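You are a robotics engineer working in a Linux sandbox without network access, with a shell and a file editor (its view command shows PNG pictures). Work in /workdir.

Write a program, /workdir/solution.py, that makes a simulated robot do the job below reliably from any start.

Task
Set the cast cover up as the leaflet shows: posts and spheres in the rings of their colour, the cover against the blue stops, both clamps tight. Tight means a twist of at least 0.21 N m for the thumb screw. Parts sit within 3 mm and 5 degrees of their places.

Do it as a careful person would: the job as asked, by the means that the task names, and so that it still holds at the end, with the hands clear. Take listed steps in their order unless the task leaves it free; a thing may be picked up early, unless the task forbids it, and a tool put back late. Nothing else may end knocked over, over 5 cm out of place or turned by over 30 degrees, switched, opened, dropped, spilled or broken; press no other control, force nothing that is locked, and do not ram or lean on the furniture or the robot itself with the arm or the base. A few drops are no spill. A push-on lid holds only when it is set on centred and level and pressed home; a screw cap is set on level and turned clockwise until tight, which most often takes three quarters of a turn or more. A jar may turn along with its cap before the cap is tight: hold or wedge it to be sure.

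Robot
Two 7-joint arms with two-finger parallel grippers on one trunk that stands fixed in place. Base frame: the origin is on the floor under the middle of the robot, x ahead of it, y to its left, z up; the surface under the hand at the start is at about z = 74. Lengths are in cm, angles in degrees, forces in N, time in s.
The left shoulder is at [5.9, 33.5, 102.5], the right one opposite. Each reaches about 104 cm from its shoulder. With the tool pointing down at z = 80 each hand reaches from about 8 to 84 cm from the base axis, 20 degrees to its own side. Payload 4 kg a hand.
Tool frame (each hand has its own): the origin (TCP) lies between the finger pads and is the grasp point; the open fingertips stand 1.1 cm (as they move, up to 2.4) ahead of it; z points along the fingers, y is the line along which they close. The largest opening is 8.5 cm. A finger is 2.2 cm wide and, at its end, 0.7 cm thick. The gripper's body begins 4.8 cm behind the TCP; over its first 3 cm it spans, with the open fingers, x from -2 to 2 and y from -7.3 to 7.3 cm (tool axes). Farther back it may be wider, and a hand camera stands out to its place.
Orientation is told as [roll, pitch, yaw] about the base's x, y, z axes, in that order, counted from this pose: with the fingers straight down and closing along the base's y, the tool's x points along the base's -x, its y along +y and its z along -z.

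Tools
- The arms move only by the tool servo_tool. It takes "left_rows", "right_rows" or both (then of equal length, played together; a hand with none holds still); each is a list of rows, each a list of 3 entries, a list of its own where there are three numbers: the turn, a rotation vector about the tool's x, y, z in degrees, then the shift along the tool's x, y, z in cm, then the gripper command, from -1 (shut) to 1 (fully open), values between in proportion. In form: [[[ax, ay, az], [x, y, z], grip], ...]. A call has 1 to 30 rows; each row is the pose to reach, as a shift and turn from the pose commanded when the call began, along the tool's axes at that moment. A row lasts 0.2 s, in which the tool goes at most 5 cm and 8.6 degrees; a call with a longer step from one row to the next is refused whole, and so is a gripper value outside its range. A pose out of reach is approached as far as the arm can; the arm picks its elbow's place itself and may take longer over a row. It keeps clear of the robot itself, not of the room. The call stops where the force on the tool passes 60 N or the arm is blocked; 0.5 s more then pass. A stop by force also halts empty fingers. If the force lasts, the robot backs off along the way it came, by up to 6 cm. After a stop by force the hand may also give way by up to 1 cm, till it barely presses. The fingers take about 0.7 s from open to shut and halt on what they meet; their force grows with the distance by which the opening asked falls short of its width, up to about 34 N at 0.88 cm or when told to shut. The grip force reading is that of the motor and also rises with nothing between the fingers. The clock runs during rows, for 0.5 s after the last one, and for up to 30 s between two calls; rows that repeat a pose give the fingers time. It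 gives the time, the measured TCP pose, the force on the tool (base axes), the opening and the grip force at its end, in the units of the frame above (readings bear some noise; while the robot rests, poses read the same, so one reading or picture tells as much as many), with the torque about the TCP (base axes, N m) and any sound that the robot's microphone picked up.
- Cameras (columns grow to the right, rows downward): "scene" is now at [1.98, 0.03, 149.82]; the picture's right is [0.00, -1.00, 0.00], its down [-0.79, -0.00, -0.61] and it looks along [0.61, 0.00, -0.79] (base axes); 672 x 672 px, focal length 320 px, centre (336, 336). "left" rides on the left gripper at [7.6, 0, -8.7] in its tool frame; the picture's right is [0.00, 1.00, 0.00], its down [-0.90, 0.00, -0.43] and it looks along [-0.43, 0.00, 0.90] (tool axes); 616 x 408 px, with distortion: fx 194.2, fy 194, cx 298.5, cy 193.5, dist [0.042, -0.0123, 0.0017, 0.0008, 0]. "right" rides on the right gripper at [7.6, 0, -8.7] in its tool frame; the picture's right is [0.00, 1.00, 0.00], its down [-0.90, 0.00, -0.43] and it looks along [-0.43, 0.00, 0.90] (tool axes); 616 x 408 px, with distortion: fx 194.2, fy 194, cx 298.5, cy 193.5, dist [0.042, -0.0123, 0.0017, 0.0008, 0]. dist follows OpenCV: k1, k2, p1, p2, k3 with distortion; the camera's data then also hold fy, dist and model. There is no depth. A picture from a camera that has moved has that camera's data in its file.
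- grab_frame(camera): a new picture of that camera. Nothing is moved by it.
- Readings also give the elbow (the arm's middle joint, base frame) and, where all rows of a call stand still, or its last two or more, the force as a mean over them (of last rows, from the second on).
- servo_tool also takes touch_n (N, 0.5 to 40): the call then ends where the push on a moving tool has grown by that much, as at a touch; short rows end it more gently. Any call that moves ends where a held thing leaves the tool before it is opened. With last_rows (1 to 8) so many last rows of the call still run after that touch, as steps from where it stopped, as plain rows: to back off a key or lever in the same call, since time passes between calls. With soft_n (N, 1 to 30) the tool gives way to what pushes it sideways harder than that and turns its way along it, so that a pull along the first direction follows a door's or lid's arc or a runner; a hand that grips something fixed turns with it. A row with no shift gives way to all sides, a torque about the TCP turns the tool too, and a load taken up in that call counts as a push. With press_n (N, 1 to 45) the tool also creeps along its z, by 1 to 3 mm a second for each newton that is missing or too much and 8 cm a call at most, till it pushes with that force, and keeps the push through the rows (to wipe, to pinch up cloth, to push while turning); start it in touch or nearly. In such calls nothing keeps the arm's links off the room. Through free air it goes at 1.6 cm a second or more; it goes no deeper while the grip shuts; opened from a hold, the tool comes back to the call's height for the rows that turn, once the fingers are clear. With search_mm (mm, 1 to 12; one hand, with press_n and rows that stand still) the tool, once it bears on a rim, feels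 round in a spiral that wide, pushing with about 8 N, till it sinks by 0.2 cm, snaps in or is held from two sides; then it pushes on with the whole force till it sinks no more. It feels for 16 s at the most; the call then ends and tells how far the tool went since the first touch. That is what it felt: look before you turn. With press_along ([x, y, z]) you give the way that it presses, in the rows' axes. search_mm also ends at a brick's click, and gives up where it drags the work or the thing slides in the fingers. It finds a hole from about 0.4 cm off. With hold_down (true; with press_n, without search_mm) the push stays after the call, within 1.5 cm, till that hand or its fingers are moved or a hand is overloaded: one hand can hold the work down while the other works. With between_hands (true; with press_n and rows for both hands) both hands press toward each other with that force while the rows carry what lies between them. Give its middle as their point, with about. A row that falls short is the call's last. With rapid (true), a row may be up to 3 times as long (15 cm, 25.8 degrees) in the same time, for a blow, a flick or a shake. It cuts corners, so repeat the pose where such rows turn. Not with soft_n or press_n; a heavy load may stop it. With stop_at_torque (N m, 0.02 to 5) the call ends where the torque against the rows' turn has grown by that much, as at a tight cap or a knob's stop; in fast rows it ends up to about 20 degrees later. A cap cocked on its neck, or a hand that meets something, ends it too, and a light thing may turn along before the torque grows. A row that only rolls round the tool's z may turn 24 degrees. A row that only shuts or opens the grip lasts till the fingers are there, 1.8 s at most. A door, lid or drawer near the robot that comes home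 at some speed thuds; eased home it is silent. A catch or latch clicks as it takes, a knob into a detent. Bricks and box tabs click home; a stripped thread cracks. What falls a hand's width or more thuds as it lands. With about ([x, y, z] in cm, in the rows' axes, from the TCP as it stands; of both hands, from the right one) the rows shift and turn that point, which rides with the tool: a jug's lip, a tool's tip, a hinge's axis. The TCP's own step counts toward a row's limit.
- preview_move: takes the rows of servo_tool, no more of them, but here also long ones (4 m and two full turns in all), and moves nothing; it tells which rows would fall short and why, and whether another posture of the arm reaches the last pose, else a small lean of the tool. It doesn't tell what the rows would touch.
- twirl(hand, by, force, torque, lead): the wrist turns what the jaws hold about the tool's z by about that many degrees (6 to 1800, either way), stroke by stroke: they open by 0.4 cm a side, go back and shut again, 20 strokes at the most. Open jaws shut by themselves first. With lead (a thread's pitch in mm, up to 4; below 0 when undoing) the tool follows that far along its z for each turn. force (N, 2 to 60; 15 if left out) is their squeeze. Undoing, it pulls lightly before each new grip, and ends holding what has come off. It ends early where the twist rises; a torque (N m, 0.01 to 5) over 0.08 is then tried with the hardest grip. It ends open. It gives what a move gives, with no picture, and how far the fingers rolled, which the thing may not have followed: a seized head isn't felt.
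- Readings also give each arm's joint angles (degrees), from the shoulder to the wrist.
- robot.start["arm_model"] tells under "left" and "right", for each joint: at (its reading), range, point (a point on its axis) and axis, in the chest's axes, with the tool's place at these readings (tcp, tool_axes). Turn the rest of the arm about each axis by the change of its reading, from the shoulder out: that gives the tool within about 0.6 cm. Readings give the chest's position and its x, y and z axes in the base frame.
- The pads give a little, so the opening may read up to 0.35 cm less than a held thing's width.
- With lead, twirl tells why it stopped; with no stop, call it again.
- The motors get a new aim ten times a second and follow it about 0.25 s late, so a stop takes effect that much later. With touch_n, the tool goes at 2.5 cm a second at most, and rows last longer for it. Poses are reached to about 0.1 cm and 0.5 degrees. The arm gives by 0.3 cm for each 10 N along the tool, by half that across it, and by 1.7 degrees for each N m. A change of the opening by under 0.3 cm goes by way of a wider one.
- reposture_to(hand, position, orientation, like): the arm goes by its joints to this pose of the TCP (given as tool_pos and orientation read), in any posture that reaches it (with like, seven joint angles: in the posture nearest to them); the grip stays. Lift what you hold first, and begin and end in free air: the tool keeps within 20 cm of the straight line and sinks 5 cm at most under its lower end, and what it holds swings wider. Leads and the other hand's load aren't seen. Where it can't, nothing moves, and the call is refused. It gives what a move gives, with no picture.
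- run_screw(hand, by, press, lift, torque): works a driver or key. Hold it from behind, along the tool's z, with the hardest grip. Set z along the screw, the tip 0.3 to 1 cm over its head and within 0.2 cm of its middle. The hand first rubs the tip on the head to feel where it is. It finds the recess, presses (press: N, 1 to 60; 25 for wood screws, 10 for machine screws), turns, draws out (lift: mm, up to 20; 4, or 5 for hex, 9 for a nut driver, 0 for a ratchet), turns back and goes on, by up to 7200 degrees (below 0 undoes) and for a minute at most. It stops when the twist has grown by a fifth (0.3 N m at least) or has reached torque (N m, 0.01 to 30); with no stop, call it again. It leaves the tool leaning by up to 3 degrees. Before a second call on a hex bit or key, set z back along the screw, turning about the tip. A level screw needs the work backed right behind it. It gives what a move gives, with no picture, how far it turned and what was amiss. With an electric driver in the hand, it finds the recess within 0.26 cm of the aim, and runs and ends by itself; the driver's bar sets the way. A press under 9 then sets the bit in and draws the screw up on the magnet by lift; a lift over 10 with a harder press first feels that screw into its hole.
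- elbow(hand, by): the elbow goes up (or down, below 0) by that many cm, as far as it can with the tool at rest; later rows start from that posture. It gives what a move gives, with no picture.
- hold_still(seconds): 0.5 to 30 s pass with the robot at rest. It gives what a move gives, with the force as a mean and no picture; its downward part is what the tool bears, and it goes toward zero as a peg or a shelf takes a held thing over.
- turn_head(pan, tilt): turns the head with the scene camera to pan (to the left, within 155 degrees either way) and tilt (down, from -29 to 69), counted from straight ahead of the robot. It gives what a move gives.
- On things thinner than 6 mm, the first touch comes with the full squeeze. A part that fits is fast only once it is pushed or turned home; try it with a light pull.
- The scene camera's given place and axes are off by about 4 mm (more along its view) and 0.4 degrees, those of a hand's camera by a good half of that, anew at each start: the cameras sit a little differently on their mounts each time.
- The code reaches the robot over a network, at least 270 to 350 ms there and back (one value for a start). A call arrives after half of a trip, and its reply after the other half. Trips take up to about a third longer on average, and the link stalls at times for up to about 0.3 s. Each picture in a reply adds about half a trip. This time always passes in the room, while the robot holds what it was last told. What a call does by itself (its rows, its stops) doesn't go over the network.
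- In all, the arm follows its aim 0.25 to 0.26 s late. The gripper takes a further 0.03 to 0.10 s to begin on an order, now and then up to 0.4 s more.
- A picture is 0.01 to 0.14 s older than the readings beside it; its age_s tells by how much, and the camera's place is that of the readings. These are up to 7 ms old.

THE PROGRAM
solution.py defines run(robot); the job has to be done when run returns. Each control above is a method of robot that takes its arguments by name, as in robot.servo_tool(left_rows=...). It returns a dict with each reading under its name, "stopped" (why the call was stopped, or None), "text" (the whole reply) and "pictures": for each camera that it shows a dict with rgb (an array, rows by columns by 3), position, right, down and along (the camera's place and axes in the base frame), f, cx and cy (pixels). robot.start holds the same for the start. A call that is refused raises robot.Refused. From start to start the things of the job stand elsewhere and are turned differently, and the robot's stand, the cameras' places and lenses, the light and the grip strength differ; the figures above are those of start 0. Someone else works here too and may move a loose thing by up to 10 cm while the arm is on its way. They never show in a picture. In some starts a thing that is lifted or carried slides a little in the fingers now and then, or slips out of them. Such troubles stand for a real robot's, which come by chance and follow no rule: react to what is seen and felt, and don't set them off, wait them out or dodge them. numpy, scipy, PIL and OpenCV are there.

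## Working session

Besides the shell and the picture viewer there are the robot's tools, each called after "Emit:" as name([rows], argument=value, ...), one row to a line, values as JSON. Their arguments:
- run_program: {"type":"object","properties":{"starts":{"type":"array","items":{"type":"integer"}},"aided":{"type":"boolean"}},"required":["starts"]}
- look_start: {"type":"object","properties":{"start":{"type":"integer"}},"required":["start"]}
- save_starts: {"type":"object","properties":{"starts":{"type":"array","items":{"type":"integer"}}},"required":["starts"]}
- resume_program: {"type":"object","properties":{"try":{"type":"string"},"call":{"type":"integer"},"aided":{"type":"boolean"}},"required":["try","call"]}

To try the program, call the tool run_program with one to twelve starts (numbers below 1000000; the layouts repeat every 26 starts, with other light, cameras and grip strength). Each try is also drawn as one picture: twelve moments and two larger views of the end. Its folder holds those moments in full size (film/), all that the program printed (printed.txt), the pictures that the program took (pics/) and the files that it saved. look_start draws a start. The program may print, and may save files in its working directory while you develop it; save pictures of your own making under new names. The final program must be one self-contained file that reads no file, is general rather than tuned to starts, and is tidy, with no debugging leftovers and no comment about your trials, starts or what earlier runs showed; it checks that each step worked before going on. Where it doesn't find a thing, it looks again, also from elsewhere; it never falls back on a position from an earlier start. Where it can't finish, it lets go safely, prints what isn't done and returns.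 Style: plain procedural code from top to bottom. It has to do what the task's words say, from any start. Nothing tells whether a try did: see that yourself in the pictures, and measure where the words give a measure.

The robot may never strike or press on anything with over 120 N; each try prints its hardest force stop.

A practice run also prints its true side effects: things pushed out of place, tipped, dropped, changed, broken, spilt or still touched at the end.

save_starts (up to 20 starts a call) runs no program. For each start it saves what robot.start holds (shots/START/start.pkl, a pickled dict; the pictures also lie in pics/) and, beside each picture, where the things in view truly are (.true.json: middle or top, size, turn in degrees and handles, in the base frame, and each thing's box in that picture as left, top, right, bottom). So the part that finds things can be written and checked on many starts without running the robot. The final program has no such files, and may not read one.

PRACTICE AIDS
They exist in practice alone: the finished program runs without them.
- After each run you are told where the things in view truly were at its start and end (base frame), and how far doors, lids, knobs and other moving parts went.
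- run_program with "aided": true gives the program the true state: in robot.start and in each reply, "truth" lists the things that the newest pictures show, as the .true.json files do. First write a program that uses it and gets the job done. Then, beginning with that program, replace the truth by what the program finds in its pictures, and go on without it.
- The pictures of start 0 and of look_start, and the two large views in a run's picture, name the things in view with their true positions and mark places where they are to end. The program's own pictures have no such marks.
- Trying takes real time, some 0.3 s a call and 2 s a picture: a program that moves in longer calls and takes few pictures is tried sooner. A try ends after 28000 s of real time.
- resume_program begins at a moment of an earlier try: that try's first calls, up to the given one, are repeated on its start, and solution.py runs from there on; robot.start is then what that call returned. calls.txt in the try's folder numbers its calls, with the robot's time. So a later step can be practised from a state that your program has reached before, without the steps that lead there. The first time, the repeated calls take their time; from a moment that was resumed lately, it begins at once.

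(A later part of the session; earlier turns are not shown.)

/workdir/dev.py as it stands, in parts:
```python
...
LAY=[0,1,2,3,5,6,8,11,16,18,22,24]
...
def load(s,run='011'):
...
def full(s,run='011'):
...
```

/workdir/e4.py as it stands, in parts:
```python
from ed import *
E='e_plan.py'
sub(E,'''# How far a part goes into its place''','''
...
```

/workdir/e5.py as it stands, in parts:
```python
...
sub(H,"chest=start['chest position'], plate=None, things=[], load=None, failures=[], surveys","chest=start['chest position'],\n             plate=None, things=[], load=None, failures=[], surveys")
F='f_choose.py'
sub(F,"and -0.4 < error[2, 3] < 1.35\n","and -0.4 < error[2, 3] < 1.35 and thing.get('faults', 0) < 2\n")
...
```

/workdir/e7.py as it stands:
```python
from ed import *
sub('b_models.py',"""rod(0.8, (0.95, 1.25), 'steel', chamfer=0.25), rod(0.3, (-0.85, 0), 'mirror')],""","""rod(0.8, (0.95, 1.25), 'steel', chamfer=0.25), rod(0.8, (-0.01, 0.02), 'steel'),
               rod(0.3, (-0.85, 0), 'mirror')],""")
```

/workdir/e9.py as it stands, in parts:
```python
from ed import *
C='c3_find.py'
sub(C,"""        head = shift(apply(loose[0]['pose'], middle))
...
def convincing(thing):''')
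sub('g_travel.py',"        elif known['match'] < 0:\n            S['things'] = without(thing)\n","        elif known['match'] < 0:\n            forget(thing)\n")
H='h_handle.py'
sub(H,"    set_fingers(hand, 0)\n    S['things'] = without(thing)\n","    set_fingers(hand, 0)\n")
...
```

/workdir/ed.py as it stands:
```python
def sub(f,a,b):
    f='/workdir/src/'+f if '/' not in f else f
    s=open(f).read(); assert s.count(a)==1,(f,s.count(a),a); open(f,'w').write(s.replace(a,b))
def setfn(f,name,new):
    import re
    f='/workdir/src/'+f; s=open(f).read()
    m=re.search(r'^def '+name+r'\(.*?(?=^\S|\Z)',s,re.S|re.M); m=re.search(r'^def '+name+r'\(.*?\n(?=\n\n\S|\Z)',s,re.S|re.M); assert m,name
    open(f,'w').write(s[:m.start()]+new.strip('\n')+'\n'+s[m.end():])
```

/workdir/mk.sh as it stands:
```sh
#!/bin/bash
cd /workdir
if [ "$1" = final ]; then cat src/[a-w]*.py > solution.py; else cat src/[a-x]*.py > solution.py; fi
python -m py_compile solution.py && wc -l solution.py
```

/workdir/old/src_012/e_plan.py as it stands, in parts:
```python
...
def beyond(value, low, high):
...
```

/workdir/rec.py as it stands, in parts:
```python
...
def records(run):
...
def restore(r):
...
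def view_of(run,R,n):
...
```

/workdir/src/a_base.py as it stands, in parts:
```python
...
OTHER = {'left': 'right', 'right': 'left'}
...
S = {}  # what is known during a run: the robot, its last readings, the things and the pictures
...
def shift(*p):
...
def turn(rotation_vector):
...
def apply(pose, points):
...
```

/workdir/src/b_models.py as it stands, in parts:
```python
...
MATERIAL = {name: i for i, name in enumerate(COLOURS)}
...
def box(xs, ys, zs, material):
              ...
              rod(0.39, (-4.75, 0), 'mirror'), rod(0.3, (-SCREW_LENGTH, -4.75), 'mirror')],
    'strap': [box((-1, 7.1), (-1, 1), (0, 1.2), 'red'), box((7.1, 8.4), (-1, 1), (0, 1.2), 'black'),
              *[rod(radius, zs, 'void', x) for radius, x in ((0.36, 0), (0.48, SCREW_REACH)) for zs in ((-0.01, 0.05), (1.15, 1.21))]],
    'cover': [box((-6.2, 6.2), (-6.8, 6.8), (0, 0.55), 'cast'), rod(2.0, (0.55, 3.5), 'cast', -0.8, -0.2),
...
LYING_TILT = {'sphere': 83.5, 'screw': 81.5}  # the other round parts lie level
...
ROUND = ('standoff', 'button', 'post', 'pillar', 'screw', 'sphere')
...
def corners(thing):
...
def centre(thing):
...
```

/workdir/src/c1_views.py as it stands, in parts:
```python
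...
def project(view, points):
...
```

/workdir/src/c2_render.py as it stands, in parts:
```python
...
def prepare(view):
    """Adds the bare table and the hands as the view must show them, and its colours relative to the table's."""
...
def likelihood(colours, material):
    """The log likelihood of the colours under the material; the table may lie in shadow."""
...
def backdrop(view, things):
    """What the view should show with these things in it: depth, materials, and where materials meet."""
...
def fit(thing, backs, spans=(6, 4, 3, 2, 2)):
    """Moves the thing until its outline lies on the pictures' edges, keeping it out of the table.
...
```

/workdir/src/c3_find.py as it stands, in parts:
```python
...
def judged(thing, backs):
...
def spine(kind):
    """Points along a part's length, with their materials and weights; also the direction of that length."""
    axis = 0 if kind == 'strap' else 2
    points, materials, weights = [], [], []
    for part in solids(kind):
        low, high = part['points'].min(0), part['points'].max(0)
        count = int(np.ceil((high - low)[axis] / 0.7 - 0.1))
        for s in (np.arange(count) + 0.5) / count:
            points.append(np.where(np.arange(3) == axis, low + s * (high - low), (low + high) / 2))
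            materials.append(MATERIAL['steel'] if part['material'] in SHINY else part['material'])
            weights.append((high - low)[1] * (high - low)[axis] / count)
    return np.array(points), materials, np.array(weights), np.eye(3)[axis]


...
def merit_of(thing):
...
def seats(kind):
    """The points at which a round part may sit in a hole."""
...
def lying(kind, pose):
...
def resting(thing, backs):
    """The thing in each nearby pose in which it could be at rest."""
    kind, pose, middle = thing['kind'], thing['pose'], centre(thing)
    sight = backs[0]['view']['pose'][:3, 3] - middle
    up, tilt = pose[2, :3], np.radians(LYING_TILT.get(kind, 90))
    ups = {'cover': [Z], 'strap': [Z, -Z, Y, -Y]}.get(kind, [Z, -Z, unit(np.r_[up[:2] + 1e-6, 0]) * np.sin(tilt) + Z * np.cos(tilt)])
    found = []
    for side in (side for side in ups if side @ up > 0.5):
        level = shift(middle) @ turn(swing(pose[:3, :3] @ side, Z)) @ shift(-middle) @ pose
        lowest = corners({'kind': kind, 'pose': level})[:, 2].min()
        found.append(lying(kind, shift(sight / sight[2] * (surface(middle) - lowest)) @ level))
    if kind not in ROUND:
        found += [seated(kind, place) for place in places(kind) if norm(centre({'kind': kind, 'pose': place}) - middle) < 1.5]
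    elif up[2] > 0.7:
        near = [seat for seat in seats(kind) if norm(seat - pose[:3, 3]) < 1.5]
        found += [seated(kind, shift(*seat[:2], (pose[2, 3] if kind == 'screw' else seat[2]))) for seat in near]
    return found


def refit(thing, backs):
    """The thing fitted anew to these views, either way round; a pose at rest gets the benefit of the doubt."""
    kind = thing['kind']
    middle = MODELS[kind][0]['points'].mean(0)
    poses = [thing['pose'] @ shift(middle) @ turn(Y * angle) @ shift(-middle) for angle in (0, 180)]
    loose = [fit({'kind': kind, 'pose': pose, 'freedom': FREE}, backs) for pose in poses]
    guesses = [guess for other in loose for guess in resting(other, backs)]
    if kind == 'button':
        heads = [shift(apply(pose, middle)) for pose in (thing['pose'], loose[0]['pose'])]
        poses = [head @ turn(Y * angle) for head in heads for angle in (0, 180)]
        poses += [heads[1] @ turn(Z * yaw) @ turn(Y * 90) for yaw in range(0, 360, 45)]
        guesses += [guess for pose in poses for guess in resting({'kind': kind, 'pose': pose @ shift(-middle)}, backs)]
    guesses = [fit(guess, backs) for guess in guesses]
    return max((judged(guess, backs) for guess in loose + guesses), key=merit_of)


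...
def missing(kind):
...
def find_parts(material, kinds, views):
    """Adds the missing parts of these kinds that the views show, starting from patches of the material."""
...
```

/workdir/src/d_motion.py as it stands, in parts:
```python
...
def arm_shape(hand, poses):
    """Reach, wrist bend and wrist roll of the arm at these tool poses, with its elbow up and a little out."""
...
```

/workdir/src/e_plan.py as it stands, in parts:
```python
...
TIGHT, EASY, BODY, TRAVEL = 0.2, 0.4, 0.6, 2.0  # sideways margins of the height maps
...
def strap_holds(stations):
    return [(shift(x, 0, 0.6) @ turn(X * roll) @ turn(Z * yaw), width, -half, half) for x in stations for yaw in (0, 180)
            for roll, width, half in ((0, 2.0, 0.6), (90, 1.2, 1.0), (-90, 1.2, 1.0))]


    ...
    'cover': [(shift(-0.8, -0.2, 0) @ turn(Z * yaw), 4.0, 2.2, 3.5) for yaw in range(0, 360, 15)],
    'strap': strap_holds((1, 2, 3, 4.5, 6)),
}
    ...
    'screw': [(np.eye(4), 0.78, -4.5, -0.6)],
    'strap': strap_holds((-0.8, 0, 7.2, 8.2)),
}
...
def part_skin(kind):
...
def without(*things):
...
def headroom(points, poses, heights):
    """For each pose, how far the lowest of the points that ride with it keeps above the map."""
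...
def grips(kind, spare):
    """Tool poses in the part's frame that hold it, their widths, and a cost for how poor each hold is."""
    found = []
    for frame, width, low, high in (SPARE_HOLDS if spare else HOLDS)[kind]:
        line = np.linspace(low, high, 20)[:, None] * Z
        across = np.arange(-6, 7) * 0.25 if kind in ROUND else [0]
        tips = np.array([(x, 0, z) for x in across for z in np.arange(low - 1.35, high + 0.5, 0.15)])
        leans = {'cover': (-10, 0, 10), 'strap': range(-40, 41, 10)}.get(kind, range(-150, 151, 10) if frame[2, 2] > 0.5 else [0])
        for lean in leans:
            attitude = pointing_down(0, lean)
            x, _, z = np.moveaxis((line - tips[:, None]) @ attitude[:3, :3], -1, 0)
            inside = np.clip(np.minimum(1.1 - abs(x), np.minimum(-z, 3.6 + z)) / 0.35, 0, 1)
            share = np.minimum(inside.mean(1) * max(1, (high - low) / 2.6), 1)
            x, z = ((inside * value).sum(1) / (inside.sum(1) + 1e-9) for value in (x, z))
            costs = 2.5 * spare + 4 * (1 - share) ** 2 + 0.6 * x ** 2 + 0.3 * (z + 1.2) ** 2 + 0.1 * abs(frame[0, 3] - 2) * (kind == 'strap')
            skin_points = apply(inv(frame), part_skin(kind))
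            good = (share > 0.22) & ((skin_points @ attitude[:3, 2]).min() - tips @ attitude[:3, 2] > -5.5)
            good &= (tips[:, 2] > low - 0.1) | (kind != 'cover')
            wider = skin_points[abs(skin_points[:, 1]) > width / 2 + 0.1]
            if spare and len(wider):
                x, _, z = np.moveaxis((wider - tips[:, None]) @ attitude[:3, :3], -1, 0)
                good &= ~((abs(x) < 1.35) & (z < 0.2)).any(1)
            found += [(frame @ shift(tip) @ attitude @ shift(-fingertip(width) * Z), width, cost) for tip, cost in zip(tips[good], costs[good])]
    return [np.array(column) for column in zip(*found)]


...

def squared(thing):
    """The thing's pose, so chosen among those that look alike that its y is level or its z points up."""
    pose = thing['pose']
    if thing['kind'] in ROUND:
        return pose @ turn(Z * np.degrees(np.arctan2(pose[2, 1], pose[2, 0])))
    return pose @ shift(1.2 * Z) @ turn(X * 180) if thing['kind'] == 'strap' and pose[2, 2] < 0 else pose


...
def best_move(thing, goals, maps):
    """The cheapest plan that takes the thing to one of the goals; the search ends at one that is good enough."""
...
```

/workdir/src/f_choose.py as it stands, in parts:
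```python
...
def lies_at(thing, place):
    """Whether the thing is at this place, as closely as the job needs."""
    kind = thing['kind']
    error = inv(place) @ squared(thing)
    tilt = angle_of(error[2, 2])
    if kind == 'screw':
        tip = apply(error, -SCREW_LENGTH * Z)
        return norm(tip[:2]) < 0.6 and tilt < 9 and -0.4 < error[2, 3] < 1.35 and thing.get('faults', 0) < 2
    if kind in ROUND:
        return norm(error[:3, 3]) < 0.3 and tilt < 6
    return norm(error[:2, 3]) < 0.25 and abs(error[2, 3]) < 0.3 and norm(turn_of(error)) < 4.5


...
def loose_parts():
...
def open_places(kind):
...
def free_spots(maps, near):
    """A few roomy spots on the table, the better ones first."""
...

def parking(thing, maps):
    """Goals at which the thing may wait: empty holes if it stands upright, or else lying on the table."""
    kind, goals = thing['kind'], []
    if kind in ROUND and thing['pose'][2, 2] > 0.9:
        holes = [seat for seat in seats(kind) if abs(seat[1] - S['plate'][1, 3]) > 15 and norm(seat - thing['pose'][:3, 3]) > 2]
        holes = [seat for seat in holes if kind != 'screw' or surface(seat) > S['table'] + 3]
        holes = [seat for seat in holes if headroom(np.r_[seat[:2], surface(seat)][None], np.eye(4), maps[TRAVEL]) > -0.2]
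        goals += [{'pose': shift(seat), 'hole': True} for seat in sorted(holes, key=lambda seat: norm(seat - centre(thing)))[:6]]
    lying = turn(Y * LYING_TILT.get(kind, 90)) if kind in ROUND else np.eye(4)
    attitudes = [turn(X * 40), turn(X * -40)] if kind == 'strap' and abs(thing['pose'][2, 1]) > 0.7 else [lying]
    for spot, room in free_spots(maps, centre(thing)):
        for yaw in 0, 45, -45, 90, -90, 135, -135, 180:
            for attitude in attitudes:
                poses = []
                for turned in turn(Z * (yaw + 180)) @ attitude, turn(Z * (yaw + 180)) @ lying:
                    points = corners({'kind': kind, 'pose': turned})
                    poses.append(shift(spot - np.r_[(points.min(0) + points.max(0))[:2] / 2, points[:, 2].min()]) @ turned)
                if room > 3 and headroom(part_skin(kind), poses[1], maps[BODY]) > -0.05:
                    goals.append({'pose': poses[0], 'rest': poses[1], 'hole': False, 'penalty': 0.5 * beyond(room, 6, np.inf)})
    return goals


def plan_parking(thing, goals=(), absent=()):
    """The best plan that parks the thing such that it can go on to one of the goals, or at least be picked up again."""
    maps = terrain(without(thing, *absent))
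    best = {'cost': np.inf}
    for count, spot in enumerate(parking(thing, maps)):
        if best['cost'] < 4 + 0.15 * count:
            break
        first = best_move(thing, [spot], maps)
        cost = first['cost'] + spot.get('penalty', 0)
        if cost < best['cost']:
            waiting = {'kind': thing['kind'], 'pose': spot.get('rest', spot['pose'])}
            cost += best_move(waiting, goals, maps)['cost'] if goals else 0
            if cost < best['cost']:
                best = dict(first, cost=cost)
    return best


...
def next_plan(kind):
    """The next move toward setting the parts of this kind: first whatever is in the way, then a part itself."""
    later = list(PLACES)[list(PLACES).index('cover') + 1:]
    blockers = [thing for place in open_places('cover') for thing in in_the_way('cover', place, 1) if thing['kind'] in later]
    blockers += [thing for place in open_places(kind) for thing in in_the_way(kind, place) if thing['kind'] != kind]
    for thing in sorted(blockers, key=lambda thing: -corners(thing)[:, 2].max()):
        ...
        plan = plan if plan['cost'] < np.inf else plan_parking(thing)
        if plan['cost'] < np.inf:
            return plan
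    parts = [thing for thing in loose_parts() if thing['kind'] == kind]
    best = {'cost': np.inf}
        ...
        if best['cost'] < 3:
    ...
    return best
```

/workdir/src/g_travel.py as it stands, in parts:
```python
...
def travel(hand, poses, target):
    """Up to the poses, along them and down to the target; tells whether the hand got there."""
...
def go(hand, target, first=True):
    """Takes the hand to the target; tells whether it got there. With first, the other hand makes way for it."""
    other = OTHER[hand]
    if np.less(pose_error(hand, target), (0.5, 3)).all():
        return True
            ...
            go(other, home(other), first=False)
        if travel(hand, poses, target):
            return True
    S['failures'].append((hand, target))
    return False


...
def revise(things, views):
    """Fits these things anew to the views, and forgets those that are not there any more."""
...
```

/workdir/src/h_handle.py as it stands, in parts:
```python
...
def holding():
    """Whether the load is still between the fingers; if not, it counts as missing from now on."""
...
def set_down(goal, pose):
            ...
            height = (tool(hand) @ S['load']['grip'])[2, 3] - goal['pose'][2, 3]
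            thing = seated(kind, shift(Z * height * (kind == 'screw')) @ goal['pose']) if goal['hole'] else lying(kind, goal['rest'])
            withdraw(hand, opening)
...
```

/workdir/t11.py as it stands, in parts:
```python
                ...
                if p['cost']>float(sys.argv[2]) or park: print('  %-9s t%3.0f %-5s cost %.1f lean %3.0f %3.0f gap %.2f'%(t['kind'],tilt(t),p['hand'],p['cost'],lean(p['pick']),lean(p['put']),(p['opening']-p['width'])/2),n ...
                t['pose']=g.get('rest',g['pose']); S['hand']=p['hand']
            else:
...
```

View /workdir/v/a.png

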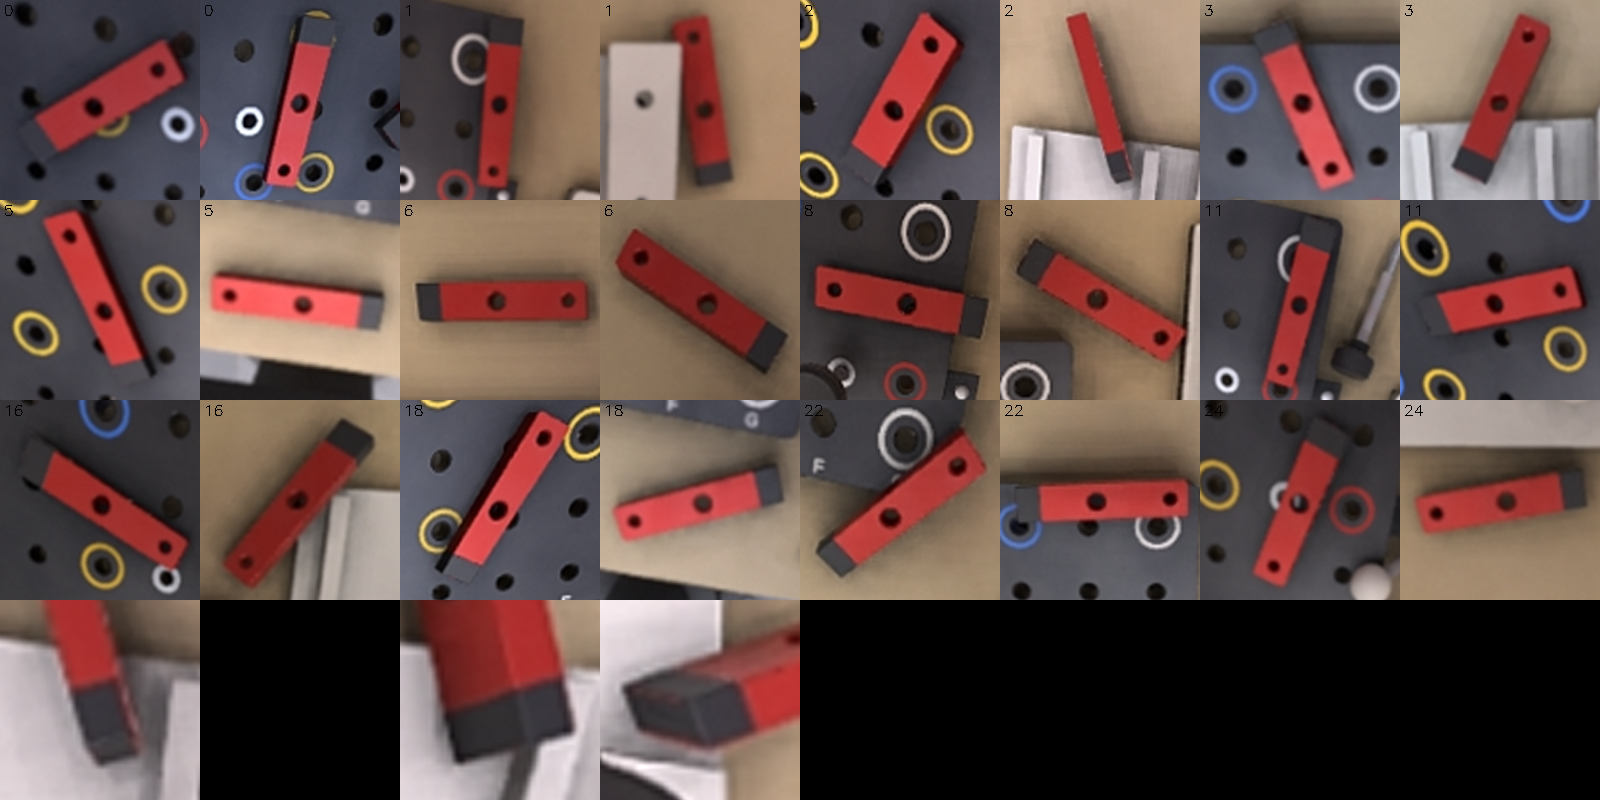

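```bash
cd /workdir; export OMP_NUM_THREADS=1; cp -r src old/src_013; cat > p.py <<'EOF'
from ed import *
sub('b_models.py',"box((7.1, 8.4), (-1, 1), (0, 1.2), 'black'),\n","box((7.1, 8.4), (-1, 1), (0.06, 1.2), 'black'),\n              box((7.1, 8.4), (-1, 1), (0, 0.06), 'red'),\n")
sub('e_plan.py',"((0, 2.0, 0.6), (90, 1.2, 1.0), (-90, 1.2, 1.0))","((0, 2.0, 0.6), (180, 2.0, 0.6), (90, 1.2, 1.0), (-90, 1.2, 1.0))")
sub('e_plan.py',"strap_holds((-0.8, 0, 7.2, 8.2))","strap_holds((-1.3, -0.8, 0, 7.2, 8.2, 8.7))")
sub('e_plan.py',"'strap': range(-40, 41, 10)","'strap': range(-60, 61, 10)")
setfn('e_plan.py','squared','''
def squared(thing):
    """The thing's pose; for a round part, so turned about its axis that its y is level."""
    pose = thing['pose']
    return pose @ turn(Z * np.degrees(np.arctan2(pose[2, 1], pose[2, 0]))) if thing['kind'] in ROUND else pose
''')
sub('f_choose.py',"error = inv(place) @ squared(thing)","error = inv(place) @ thing['pose']")
setfn('f_choose.py','parking','''
def parking(thing, maps):
    """Goals at which the thing may wait: empty holes if it stands upright, or else spots on the table.

    A strap that is not face up is stood on end, from where the next move can lay it down face up.
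    """
    kind, up, goals = thing['kind'], thing['pose'][2, :3], []
    if kind in ROUND and kind != 'screw' and up[2] > 0.9:
        holes = [seat for seat in seats(kind) if abs(seat[1] - S['plate'][1, 3]) > 15 and norm(seat - thing['pose'][:3, 3]) > 2]
        holes = [seat for seat in holes if headroom(np.zeros((1, 3)), shift(seat), maps[TRAVEL]) > -0.2]
        goals += [{'pose': shift(seat), 'hole': True} for seat in sorted(holes, key=lambda seat: norm(seat - centre(thing)))[:6]]
    tilts = [LYING_TILT.get(kind, 90)] if kind in ROUND else [-90, 90] if up[2] < 0.5 and abs(up[0]) < 0.7 else [0]
    for (spot, room), yaw, tilt in product(free_spots(maps, centre(thing)), (180, -135, 135, -90, 90, -45, 45, 0), tilts):
        attitude = turn(Z * yaw) @ turn(Y * tilt)
        points = corners({'kind': kind, 'pose': attitude})
        pose = shift(spot - np.r_[(points.min(0) + points.max(0))[:2] / 2, points[:, 2].min()]) @ attitude
        if room > 3 and headroom(part_skin(kind), pose, maps[BODY]) > -0.05:
            goals.append({'pose': pose, 'hole': False, 'penalty': 0.5 * beyond(room, 6, np.inf)})
    return goals
''')
sub('f_choose.py',"""            waiting = {'kind': thing['kind'], 'pose': spot.get('rest', spot['pose'])}
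            cost += best_move(waiting, goals, maps)['cost'] if goals else 0
""","""            cost += best_move({'kind': thing['kind'], 'pose': spot['pose']}, goals, maps)['cost'] if goals else 0
""")
sub('f_choose.py',"""                if plan['cost'] < np.inf:
                    return plan
    return best""","""                if plan['cost'] < np.inf:
                    return plan
    return best if best['cost'] < np.inf else min([best, *map(plan_parking, parts)], key=cost_of)""")
sub('h_handle.py',"lying(kind, goal['rest'])","lying(kind, goal['pose'])")
sub('c3_find.py',"'strap': [Z, -Z, Y, -Y]}","'strap': [Z, -Z, Y, -Y, X, -X]}")
sub('c3_find.py',"""    poses = [thing['pose'] @ shift(middle) @ turn(Y * angle) @ shift(-middle) for angle in (0, 180)]
""","""    flips = (0 * Y, Y, X, Z) if kind == 'strap' else (0 * Y, Y)
    poses = [thing['pose'] @ shift(middle) @ turn(180 * axis) @ shift(-middle) for axis in flips]
""")
sub('g_travel.py',"""    other = OTHER[hand]
    if np.less(""","""    other, loaded = OTHER[hand], holding()
    if np.less(""")
sub('g_travel.py',"""        if travel(hand, poses, target):
            return True
""","""        if travel(hand, poses, target):
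            return True
        if loaded and not holding():
            return False
""")
EOF
python p.py; sed -i "s/g.get('rest',g\['pose'\])/g['pose']/" t11.py
cat > t19.py <<'EOF'
from rec import *
def lean(p): return np.degrees(np.arccos(-p[2,2]))*np.sign(p[2,0]+1e-9)
def play(kind):
    for n in range(8):
        if not open_places(kind): break
        t0=time.time(); p=next_plan(kind)
        if p['cost']==np.inf: print('  NONE'); break
        t,g=p['thing'],p['goal']
        print('  %-9s t%3.0f %-5s cost %.1f lean %3.0f %3.0f gap %.2f'%(t['kind'],tilt(t),p['hand'],p['cost'],lean(p['pick']),lean(p['put']),(p['opening']-p['width'])/2),np.round(arm_shape(p['hand'],p['pick'])),np.round(arm_shape(p['hand'],p['put'])),(inv(t['pose'])@p['pick'])[:3,3],'SPARE'*p['spare'],'%.1f s'%(time.time()-t0),g['hole'],(g['pose'][:3,3]-S['plate'][:3,3]).round(),g['pose'][2,:3])
        t['pose']=g['pose']; S['hand']=p['hand']
if __name__=='__main__':
  for run,n,flip in (('013_start1',402,0),('013_start8',259,0),('013_start0',723,180),('013_start0',723,90),('013_start0',723,-90)):
    R=records(run); r=[r for r in R if r['tag']=='plan' and r['n']>=n][0]; restore(r); kind=r['kind']; print(run,kind,flip)
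    if flip:
        t=[t for t in loose_parts() if t['kind']==kind][0]; t['pose']=t['pose']@turn(X*flip); t['pose']=shift(0,0,S['table']-corners(t)[:,2].min())@t['pose']
    play(kind)
EOF
python t19.py
```

```text
013_start1 strap 0
  strap     t  0 right cost 4.6 lean   0   0 gap 0.90 [63. 62.  7.] [ 68.  76. -27.] [-1.3   0.    2.68] SPARE 0.4 s True [ 0. 12.  4.] [0. 0. 1.]
013_start8 button 0
  button    t180 left  cost 7.2 lean -30  60 gap 0.40 [39. 59. 17.] [ 65.  90. 136.] [ 0.31 -1.16 -1.62]  4.1 s False [-11.  44.  -1.] [-1.  0.  0.]
  button    t 90 left  cost 6.2 lean   0   0 gap 0.90 [49. 45. 77.] [  49.   45. -102.] [-1.89  0.    0.45]  1.6 s False [-11.  43.  -1.] [-1.  0.  0.]
  button    t 90 left  cost 5.9 lean  60 -30 gap 0.90 [ 65.  90. 136.] [50. 43. 79.] [-1.7   0.    2.22]  0.2 s True [-0. -4.  2.] [0. 0. 1.]
013_start0 strap 180
  NONE
013_start0 strap 90
  strap     t 90 left  cost 7.2 lean  40 -50 gap 0.90 [  38.   28. -133.] [32. 46. 34.] [3.54 1.74 0.6 ]  0.4 s False [10. 48. -1.] [1. 0. 0.]
  strap     t 90 left  cost 2.0 lean -60  30 gap 0.90 [59. 94. 32.] [55. 31. 57.] [4.19 0.   1.76]  0.1 s True [ -0. -12.   4.] [0. 0. 1.]
013_start0 strap -90
  strap     t 90 left  cost 6.2 lean  40 -50 gap 0.90 [  37.   29. -133.] [39. 67. 26.] [ 3.54 -1.74  0.6 ]  0.3 s False [10. 46. -1.] [1. 0. 0.]
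  strap     t 90 left  cost 1.9 lean -60  30 gap 0.90 [ 47.  38. -29.] [55. 31. 57.] [4.19 0.   1.76]  0.1 s True [ -0. -12.   4.] [0. 0. 1.]
```

```bash
cd /workdir; export OMP_NUM_THREADS=1; cat > p.py <<'EOF'
from ed import *
sub('e_plan.py',"across = np.arange(-6, 7) * 0.25 if kind in ROUND else [0]","across = {'cover': [0], 'strap': [-0.75, 0, 0.75]}.get(kind, np.arange(-6, 7) * 0.25)")
sub('e_plan.py',"strap_holds((1, 2, 3, 4.5, 6))","strap_holds((1, 2, 3.5, 5.5))")
sub('e_plan.py',"strap_holds((-1.3, -0.8, 0, 7.2, 8.2, 8.7))","strap_holds((-0.6, 7, 8))")
EOF
python p.py; python t19.py
```

```text
013_start1 strap 0
  strap     t  0 right cost 4.9 lean   0   0 gap 0.90 [63. 62.  7.] [ 68.  76. -27.] [-1.35  0.    2.68] SPARE 0.5 s True [ 0. 12.  4.] [0. 0. 1.]
013_start8 button 0
  button    t180 left  cost 7.2 lean -30  60 gap 0.40 [39. 59. 17.] [ 65.  90. 136.] [ 0.31 -1.16 -1.62]  5.1 s False [-11.  44.  -1.] [-1.  0.  0.]
  button    t 90 left  cost 6.2 lean   0   0 gap 0.90 [49. 45. 77.] [  49.   45. -102.] [-1.89  0.    0.45]  1.7 s False [-11.  43.  -1.] [-1.  0.  0.]
  button    t 90 left  cost 5.9 lean  60 -30 gap 0.90 [ 65.  90. 136.] [50. 43. 79.] [-1.7   0.    2.22]  0.2 s True [-0. -4.  2.] [0. 0. 1.]
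013_start0 strap 180
  strap     t180 left  cost 6.2 lean -40  50 gap 0.90 [37. 30. 46.] [ 66.  84. 123.] [ 4.28  0.   -1.52]  0.6 s False [10. 48. -1.] [1. 0. 0.]
  strap     t 90 left  cost 2.0 lean -60  30 gap 0.90 [60. 94. 32.] [55. 31. 58.] [4.69 0.   1.76]  0.1 s True [ -0. -12.   4.] [0. 0. 1.]
013_start0 strap 90
  strap     t 90 left  cost 6.2 lean  40 -50 gap 0.90 [  38.   27. -132.] [33. 47. 34.] [2.79 1.74 0.6 ]  0.6 s False [10. 48. -1.] [1. 0. 0.]
  strap     t 90 left  cost 2.0 lean -60  30 gap 0.90 [59. 94. 32.] [55. 31. 58.] [4.69 0.   1.76]  0.1 s True [ -0. -12.   4.] [0. 0. 1.]
013_start0 strap -90
  strap     t 90 left  cost 5.3 lean  40 -50 gap 0.90 [  37.   30. -134.] [39. 67. 27.] [ 4.29 -1.74  0.6 ]  0.4 s False [10. 46. -1.] [1. 0. 0.]
  strap     t 90 left  cost 2.0 lean -60  30 gap 0.90 [ 47.  38. -30.] [55. 31. 58.] [4.69 0.   1.76]  0.1 s True [ -0. -12.   4.] [0. 0. 1.]
```

```bash
cd /workdir; export OMP_NUM_THREADS=1; cat t2.py; cat > t18.py <<'EOF'
from rec import *
run='013_start0'; R=records(run)
for tag,n in (('find',99),('revise',103),('revise',727),('revise',747),('revise',703),('revise',723)):
    r=next(r for r in R if r['tag']==tag and r['n']==n); restore(r); V=[prepare(view_of(run,R,k)) for k in r['views']]; t0=time.time()
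    if tag=='find': find_parts('red',['strap'],V)
    else: revise([S['things'][i] for i in r['ids']],V)
    print(tag,n,[(t['pose'][:3,3]-S['plate'][:3,3],round(tilt(t)),round(t.get('match',0),2),round(t.get('support',0),2)) for t in S['things'] if t['kind']=='strap'],'%.1f'%(time.time()-t0))
for s in LAY:
    V,F,T=full(s); S['things']=[t for t in pickle.load(open(f'v/things{s}.pkl','rb')) if t['kind'] not in ('strap','pillar')]
    for _ in range(2):
        w=[k for k in ('pillar','strap') if missing(k)]
        if w: find_parts('red',w,V)
    print(s,[(t['kind'],centre(t).round(1),t['pose'][2,:3].round(1),round(t['match'],2)) for t in S['things'] if t['kind']=='strap'],missing('pillar'),flush=True)
EOF
timeout 550 python t18.py 2>&1 | sed 's/np.float64//g; s/array//g'
```

```text
from dev import *
for s in eval(sys.argv[1]):
    V,F,T=full(s); t=time.time(); find_missing(V); print(s,S['edges'].ravel(),'%.0f s'%(time.time()-t)); report(T,len(sys.argv)>2)
    pickle.dump(S['things'],open(f'v/things{s}.pkl','wb'))
find 99 [(([-2.78, 43.54, -1.59]), 0, 0, 0), (([-0.33, -9.54,  1.21]), 180, (0.82), (0.58))] 17.5
revise 103 [(([-2.78, 43.54, -1.59]), 0, 0, 0), (([-0.29, -9.6 ,  1.21]), 180, (0.85), (0.64))] 0.3
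revise 727 [(([13.76, 47.13, -0.39]), 180, (0.87), (0.6)), (([ 0. , 12. ,  4.4]), 0, 0, 0)] 0.3
revise 747 [(([ 0. , 12. ,  4.4]), 0, 0, 0), (([  0.05, -12.01,   5.61]), 175, (0.75), (0.56))] 0.9
revise 703 [(([-2.9 , 43.53, -0.39]), 180, (0.73), (0.58)), (([13.78, 47.11, -1.59]), 0, (0.64), (0.5))] 0.4
revise 723 [(([13.78, 47.11, -1.59]), 0, (0.64), (0.5)), (([ 0. , 12. ,  4.4]), 0, 0, 0)] 1.0
0 [('strap', ([53.1, -9. , 76.3]), ([ 0.,  0., -1.]), (0.62)), ('strap', ([51.2,  1.5, 76.3]), ([ 0., -0., -1.]), (0.6))] 0
1 [('strap', ([51.3, -8.3, 76.3]), ([-0., -0., -1.]), (0.65)), ('strap', ([ 64.6, -32.7,  74.7]), ([-0.,  0., -1.]), (0.51))] 0
2 [('strap', ([48.8,  3.7, 76.3]), ([-0., -0., -1.]), (0.71)), ('strap', ([ 68.7, -22.9,  75.5]), ([0.1, 1. , 0. ]), (0.83))] 0
3 [('strap', ([ 58.2, -17.4,  76.2]), ([-0., -0.,  1.]), (0.82)), ('strap', ([ 73.4, -39.3,  75.1]), ([ 0.1, -0.1,  1. ]), (0.75))] 0
5 [('strap', ([41.7, 10.7, 76.3]), ([ 0., -0., -1.]), (0.7)), ('strap', ([26.5,  2.7, 75.1]), ([-0., -1.,  0.]), (0.69))] 0
6 [('strap', ([ 81.2, -24.2,  74.6]), ([ 0., -0., -1.]), (0.72)), ('strap', ([74.2,  2.9, 74.6]), ([ 0., -0.,  1.]), (0.52))] 0
8 [('strap', ([66.4, -4.2, 76.3]), ([-0., -0.,  1.]), (0.78)), ('strap', ([ 73.9, -11.1,  74.7]), ([-0., -0., -1.]), (0.68))] 0
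11 [('strap', ([ 46.1, -21.3,  76.2]), ([-0., -0., -1.]), (0.65)), ('strap', ([ 44.4, -10.7,  76.2]), ([ 0., -0., -1.]), (0.66))] 0
16 [('strap', ([49.9,  0.4, 76.2]), ([ 0.,  0., -1.]), (0.69)), ('strap', ([ 62.7, -10.4,  75.4]), ([ 0.1, -0.5,  0.9]), (0.8))] 0
18 [('strap', ([50.1,  1.5, 76.2]), ([ 0.,  0., -1.]), (0.7)), ('strap', ([36.8, -7.9, 74.6]), ([ 0., -0., -1.]), (0.62))] 0
22 [('strap', ([ 36.7, -11.8,  76.2]), ([-0.2, -0.3,  0.9]), (0.76)), ('strap', ([56.7, -9. , 76.3]), ([ 0., -0., -1.]), (0.59))] 0
24 [('strap', ([55.6,  2.4, 76.3]), ([0. , 0.9, 0.4]), (0.71)), ('strap', ([ 44.4, -17.9,  74.6]), ([-0.,  0., -1.]), (0.68))] 0
```

```bash
cd /workdir; export OMP_NUM_THREADS=1; cat > t20.py <<'EOF'
from rec import *
run='013_start0'; R=records(run)
for n in 703,727:
    r=next(r for r in R if r['tag']=='revise' and r['n']==n); restore(r); V=[prepare(view_of(run,R,k)) for k in r['views']]
    t=S['things'][r['ids'][0]]; backs=[backdrop(v,without(t)) for v in V]
    for ax in 0*X,X:
        g=lying('strap',t['pose']@shift(0,0,0.6)@turn(180*ax)@shift(0,0,-0.6)); g=judged(fit(g,backs),backs)
        print(n,ax,g['score'],g['match'],g['support'],g['outline'],g['sunk'],merit_of(g))
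    uv=project(V[1],apply(t['pose'],(7.75,0,1.2))).round().astype(int); c=V[1]['colour'][uv[1],uv[0]]
    print(c,{m:likelihood(c,MATERIAL[m]).round(1) for m in ('black','red','table','plate','print')},V[1]['other'][uv[1],uv[0]])
EOF
python t20.py
```

```text
703 [0. 0. 0.] 30.779203338250834 0.8496900624752136 0.6301418601025223 232 True 13.483910866718535
703 [1. 0. 0.] 26.785834000913134 0.7375307771954877 0.5846059929839645 244 False 22.00529098091853
[-0.65 -0.04  0.01] {'black': np.float32(7.4), 'red': np.float32(-4.6), 'table': np.float32(-4.4), 'plate': np.float32(9.3), 'print': np.float32(5.7)} 0.663671
727 [0. 0. 0.] 28.01086463366921 0.6743436361161832 0.6204634635918606 290 True 12.108482731305642
727 [1. 0. 0.] 36.28681543166127 0.871638760156238 0.6029448184677335 311 False 30.609154663657534
[-0.39  0.48  0.31] {'black': np.float32(-12.6), 'red': np.float32(5.7), 'table': np.float32(-15.9), 'plate': np.float32(-13.8), 'print': np.float32(-5.2)} 0.7457881
```

```bash
cd /workdir; export OMP_NUM_THREADS=1; cat > p.py <<'EOF'
from ed import *
sub('c3_find.py',"count = int(np.ceil((high - low)[axis] / 0.7 - 0.1))","count = int(np.ceil((high - low)[axis] / 0.7 - 0.1)) if min(high - low) > 0.1 else 0")
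EOF
python p.py; timeout 550 python t18.py 2>&1 | sed 's/np.float64//g; s/array//g'
```

```text
find 99 [(([-2.78, 43.54, -1.59]), 0, 0, 0), (([-0.33, -9.54,  1.21]), 180, (0.83), (0.57))] 14.5
revise 103 [(([-2.78, 43.54, -1.59]), 0, 0, 0), (([-0.29, -9.6 ,  1.21]), 180, (0.85), (0.64))] 0.2
revise 727 [(([13.76, 47.13, -0.39]), 180, (0.87), (0.6)), (([ 0. , 12. ,  4.4]), 0, 0, 0)] 0.3
revise 747 [(([ 0. , 12. ,  4.4]), 0, 0, 0), (([  0.05, -12.01,   5.61]), 175, (0.75), (0.56))] 0.4
revise 703 [(([-2.78, 43.54, -1.59]), 0, 0, 0), (([13.78, 47.11, -1.59]), 0, (0.64), (0.5))] 0.3
revise 723 [(([13.78, 47.11, -1.59]), 0, (0.64), (0.5)), (([ 0. , 12. ,  4.4]), 0, 0, 0)] 0.5
0 [('strap', ([53.1, -9. , 76.2]), ([ 0., -0.,  1.]), (0.67)), ('strap', ([51.2,  1.5, 76.2]), ([-0.,  0.,  1.]), (0.69))] 0
1 [('strap', ([51.3, -8.3, 76.2]), ([0., 0., 1.]), (0.73)), ('strap', ([ 64.6, -32.7,  74.6]), ([-0., -0.,  1.]), (0.67))] 0
2 [('strap', ([48.8,  3.7, 76.2]), ([-0.,  0.,  1.]), (0.77)), ('strap', ([ 68.7, -22.9,  75.5]), ([0.1, 1. , 0. ]), (0.83))] 0
3 [('strap', ([ 58.2, -17.4,  76.2]), ([-0., -0.,  1.]), (0.82)), ('strap', ([ 73.4, -39.3,  75.1]), ([ 0.1, -0.1,  1. ]), (0.75))] 0
5 [('strap', ([41.7, 10.6, 76.3]), ([-0., -0.,  1.]), (0.74)), ('strap', ([26.3,  2.7, 74.7]), ([-0., -0.,  1.]), (0.74))] 0
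6 [('strap', ([74.2,  2.9, 74.6]), ([-0.,  0.,  1.]), (0.79)), ('strap', ([ 81.2, -24.2,  74.6]), ([0., 0., 1.]), (0.84))] 0
8 [('strap', ([66.4, -4.2, 76.3]), ([-0., -0.,  1.]), (0.78)), ('strap', ([ 73.9, -11.1,  74.7]), ([0., 0., 1.]), (0.81))] 0
11 [('strap', ([ 46.1, -21.3,  76.2]), ([0., 0., 1.]), (0.73)), ('strap', ([ 44.4, -10.7,  76.2]), ([0., 0., 1.]), (0.71))] 0
16 [('strap', ([49.9,  0.4, 76.2]), ([0., 0., 1.]), (0.72)), ('strap', ([ 62.7, -10.4,  75.4]), ([ 0.1, -0.5,  0.9]), (0.8))] 0
18 [('strap', ([50.1,  1.5, 76.2]), ([0., 0., 1.]), (0.75)), ('strap', ([36.8, -7.9, 74.6]), ([-0.,  0.,  1.]), (0.79))] 0
22 [('strap', ([ 36.7, -11.8,  76.2]), ([-0.2, -0.3,  0.9]), (0.76)), ('strap', ([56.7, -9. , 76.2]), ([0., 0., 1.]), (0.66))] 0
24 [('strap', ([55.6,  2.3, 76.2]), ([0., 0., 1.]), (0.75)), ('strap', ([ 44.4, -17.9,  74.6]), ([-0., -0.,  1.]), (0.81))] 0
```

```bash
cd /workdir; ./mk.sh
```

```text
1940 solution.py
```

Emit:
run_program(starts=[2,7,14,24], aided=true)

```text
start 2: the program ran to its end; ended at 1347 s after 705 calls; force stops 0; side effects: none; picture: runs/014_start2/film.png
truly, at the start (base frame, cm): standoff middle [52.5, 21.8, 75.9], turned -23.0 degrees; rest button middle [29.4, 45.3, 75.0], turned 129.0 degrees; standoff middle [31.1, 21.3, 75.9], turned -174.0 degrees; rest button middle [56.8, 46.1, 75.0], turned 58.0 degrees; standoff middle [39.0, 18.0, 76.2], turned 12.0 degrees; rest button middle [43.1, -2.0, 75.7], turned 77.0 degrees; stop post middle [48.1, 45.6, 77.1], turned 169.0 degrees; stop post middle [42.0, 49.1, 77.1], turned 97.0 degrees; stop post middle [44.3, 27.4, 77.8], turned -94.0 degrees; datum sphere middle [30.2, -16.4, 77.3], turned 146.0 degrees; datum sphere middle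 [37.0, -30.2, 78.0], turned -89.0 degrees; datum sphere middle [49.5, -17.7, 77.3], turned 168.0 degrees; datum sphere middle [42.2, -30.1, 78.0], turned -89.0 degrees; cast gearbox cover middle [61.5, 35.4, 75.7], turned 179.0 degrees; heel pillar middle [31.4, 17.0, 77.3], turned 29.0 degrees; clamp strap middle [67.6, -23.2, 75.6], turned 16.0 degrees
truly, at the end (base frame, cm): standoff middle [51.0, 10.0, 76.2], turned -27.0 degrees; standoff middle [47.0, 2.0, 76.2], turned 75.0 degrees; rest button middle [43.0, 10.0, 78.2], turned 176.0 degrees; standoff middle [43.0, 10.0, 76.2], turned -138.0 degrees; rest button middle [47.0, 1.9, 78.2], turned 78.0 degrees; stop post middle [48.1, 45.6, 77.1], turned 169.0 degrees; stop post middle [42.0, 49.1, 77.1], turned 97.0 degrees; stop post middle [44.3, 27.4, 77.8], turned -94.0 degrees; datum sphere middle [30.2, -16.4, 77.3], turned 146.0 degrees; datum sphere middle [37.0, -30.2, 78.0], turned -89.0 degrees; datum sphere middle [49.5, -17.7, 77.3], turned 168.0 degrees; datum sphere middle [42.2, -30.1, 78.0], turned -89.0 degrees; cast gearbox cover middle [61.5, 35.4, 75.7], turned 179.0 degrees; heel pillar middle [31.4, 17.0, 77.3], turned 29.0 degrees; clamp strap middle [67.6, -23.2, 75.6], turned 16.0 degrees; heel pillar middle [57.8, -39.7, 77.3], turned -35.0 degrees
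Not done: the leaflet's steps from the button on.

start 7: the program ran to its end; ended at 1463 s after 616 calls; force stops 0; side effects: none; picture: runs/014_start7/film.png
truly, at the start (base frame, cm): standoff middle [40.4, 8.7, 75.9], turned 74.0 degrees; rest button middle [31.0, 12.0, 75.0], turned 152.0 degrees; standoff middle [30.2, 20.9, 75.9], turned 70.0 degrees; rest button middle [31.7, 5.7, 75.0], turned -13.0 degrees; standoff middle [47.7, 6.0, 76.3], turned -41.0 degrees; rest button middle [40.8, 33.2, 75.0], turned 179.0 degrees; stop post middle [49.6, 36.0, 77.1], turned 88.0 degrees; stop post middle [63.3, 5.6, 77.1], turned 27.0 degrees; stop post middle [52.9, 19.5, 77.1], turned -162.0 degrees; datum sphere middle [36.6, -38.1, 78.0], turned -98.0 degrees; datum sphere middle [35.4, -54.3, 77.3], turned 135.0 degrees; datum sphere middle [52.1, -26.2, 77.3], turned -74.0 degrees; datum sphere middle [51.2, -50.4, 77.3], turned -106.0 degrees; cast gearbox cover middle [65.6, 26.0, 75.7], turned 124.0 degrees; heel pillar middle [33.9, -27.1, 75.0], turned -27.0 degrees; clamp strap middle [40.6, -16.7, 76.2], turned 56.0 degrees
truly, at the end (base frame, cm): stop post middle [43.0, -1.0, 77.5], turned 53.0 degrees; stop post middle [55.0, -13.0, 77.4], turned 71.0 degrees; stop post middle [55.0, -5.0, 77.5], turned 77.0 degrees; datum sphere middle [39.0, 3.0, 77.6], turned 97.0 degrees; datum sphere middle [39.0, -21.0, 77.6], turned 100.0 degrees; datum sphere middle [55.0, 3.0, 77.6], turned -106.0 degrees; datum sphere middle [55.0, -21.0, 77.6], turned -95.0 degrees; cast gearbox cover middle [47.8, -8.7, 81.0], turned -90.0 degrees; heel pillar middle [47.0, 3.0, 77.6], turned -101.0 degrees; clamp strap middle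 [47.0, -0.7, 80.6], turned 90.0 degrees; heel pillar middle [47.0, -21.0, 77.6], turned 49.0 degrees; clamp strap middle [47.0, -17.4, 80.6], turned -90.0 degrees; thumb screw middle [47.0, -17.0, 79.0], turned 119.0 degrees; thumb screw middle [47.0, -1.0, 79.0], turned -49.0 degrees; standoff holder middle [41.0, 19.5, 75.0], turned -90.0 degrees; sphere holder middle [39.2, -38.5, 75.0], turned -98.0 degrees
Done.

start 14: the program ran to its end; ended at 1430 s after 583 calls; force stops 0; side effects: none; picture: runs/014_start14/film.png
truly, at the start (base frame, cm): standoff middle [25.0, 25.4, 75.9], turned 0.0 degrees; rest button middle [44.4, 15.7, 75.0], turned 117.0 degrees; standoff middle [58.7, 36.9, 75.9], turned 69.0 degrees; rest button middle [48.4, 12.6, 74.8], turned -15.0 degrees; standoff middle [50.4, 16.2, 75.9], turned 82.0 degrees; rest button middle [23.8, -12.1, 75.0], turned -160.0 degrees; stop post middle [40.1, 37.3, 77.1], turned -67.0 degrees; stop post middle [41.2, 24.5, 77.8], turned -90.0 degrees; stop post middle [30.0, 0.9, 77.1], turned -145.0 degrees; datum sphere middle [36.9, -29.4, 78.0], turned -84.0 degrees; datum sphere middle [29.0, -38.4, 77.3], turned -124.0 degrees; datum sphere middle [42.1, -28.9, 78.0], turned -84.0 degrees; datum sphere middle [38.7, -42.0, 77.3], turned -109.0 degrees; cast gearbox cover middle [52.5, 25.5, 75.7], turned -176.0 degrees; heel pillar middle [57.1, -46.5, 77.3], turned 116.0 degrees; clamp strap middle [44.0, 2.7, 76.2], turned -86.0 degrees
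truly, at the end (base frame, cm): standoff middle [38.0, 0.0, 76.2], turned -141.0 degrees; stop post middle [38.0, 4.0, 77.4], turned 110.0 degrees; stop post middle [50.1, 0.0, 77.5], turned 150.0 degrees; stop post middle [50.0, -8.0, 77.5], turned -119.0 degrees; datum sphere middle [34.0, 8.0, 77.6], turned 96.0 degrees; datum sphere middle [50.0, -16.0, 77.6], turned -125.0 degrees; datum sphere middle [50.0, 8.0, 77.6], turned 29.0 degrees; datum sphere middle [34.0, -16.0, 77.6], turned -144.0 degrees; cast gearbox cover middle [42.9, -3.8, 81.0], turned -90.0 degrees; heel pillar middle [42.0, 8.0, 77.6], turned -169.0 degrees; clamp strap middle [42.0, -12.3, 80.6], turned -90.0 degrees; heel pillar middle [42.0, -16.0, 77.6], turned -122.0 degrees; clamp strap middle [42.0, 4.3, 80.6], turned 90.0 degrees; thumb screw middle [42.0, 4.0, 79.0], turned -164.0 degrees; thumb screw middle [42.0, -12.0, 79.0], turned -170.0 degrees; clamp holder middle [54.0, -32.7, 75.8], turned -87.0 degrees
Done.

start 24: the program ran to its end; ended at 221 s after 102 calls; force stops 0; side effects: fx standoff0 is still touched; picture: runs/014_start24/film.png
truly, at the start (base frame, cm): standoff middle [38.1, 40.9, 75.0], turned 91.0 degrees; rest button middle [44.2, 28.2, 75.0], turned 160.0 degrees; standoff middle [71.4, 18.3, 75.0], turned 78.0 degrees; rest button middle [43.0, 21.1, 75.0], turned -163.0 degrees; standoff middle [68.8, 24.6, 75.9], turned 158.0 degrees; rest button middle [74.4, 28.5, 75.0], turned -90.0 degrees; stop post middle [51.2, 54.2, 75.0], turned 3.0 degrees; stop post middle [60.0, 40.8, 75.0], turned -133.0 degrees; stop post middle [62.6, 27.4, 77.1], turned 75.0 degrees; datum sphere middle [54.2, -4.3, 75.9], turned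 -78.0 degrees; datum sphere middle [50.4, -22.7, 78.0], turned -90.0 degrees; datum sphere middle [55.6, -17.5, 78.0], turned -90.0 degrees; datum sphere middle [55.6, -22.7, 78.0], turned -90.0 degrees; cast gearbox cover middle [69.7, 43.5, 75.7], turned -94.0 degrees; heel pillar middle [49.4, -7.3, 75.9], turned -67.0 degrees; clamp strap middle [44.6, -19.0, 74.6], turned 99.0 degrees
truly, at the end (base frame, cm): standoff middle [59.6, 57.8, 98.4], turned 134.0 degrees; rest button middle [44.2, 28.2, 75.0], turned 160.0 degrees; standoff middle [71.4, 18.3, 75.0], turned 78.0 degrees; standoff middle [61.0, 15.0, 76.2], turned 55.0 degrees; rest button middle [74.4, 28.5, 75.0], turned -90.0 degrees; stop post middle [51.2, 54.2, 75.0], turned 3.0 degrees; stop post middle [60.0, 40.8, 75.0], turned -133.0 degrees; stop post middle [62.6, 27.4, 77.1], turned 75.0 degrees; datum sphere middle [54.2, -4.3, 75.9], turned -78.0 degrees; datum sphere middle [50.4, -22.7, 78.0], turned -90.0 degrees; datum sphere middle [55.6, -17.5, 78.0], turned -90.0 degrees; datum sphere middle [55.6, -22.7, 78.0], turned -90.0 degrees; cast gearbox cover middle [69.7, 43.5, 75.7], turned -94.0 degrees; heel pillar middle [49.4, -7.3, 75.9], turned -67.0 degrees; clamp strap middle [44.6, -19.0, 74.6], turned 99.0 degrees; heel pillar middle [63.2, -4.6, 77.3], turned 53.0 degrees
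reposture_to', hand=hand, position=[40, SIDE[hand] * 30, 102], orientation=[0, 0, SIDE[hand] * 90], like=REST_POSTURE)
    ~~~~^^^^^^^^^^^^^^^^^^^^^^^^^^^^^^^^^^^^^^^^^^^^^^^^^^^^^^^^^^^^^^^^^^^^^^^^^^^^^^^^^^^^^^^^^^^^^^^^^^^^^^^^^^^^^^^^^^^^^^^^
  File "solution.py", line 1877, in call
    _log('    .', name[:5], h[0], len(a.get(h + '_rows', [])), opts or '', _rel(r[h + '_tool_pos']), 'w%.2f' % r[h + '_width'], 'F', np.round(r[h + '_wrist_force']).astype(int), 'Tz%.2f' % r[h + '_torque'][2], 'J', np.round(r[h + '_joint angles']).astype(int), r['stopped'] or '', txt)
                                                                                ~^^^^^^^^^^^^^^^^^
KeyError: 'left_tool_pos'
```

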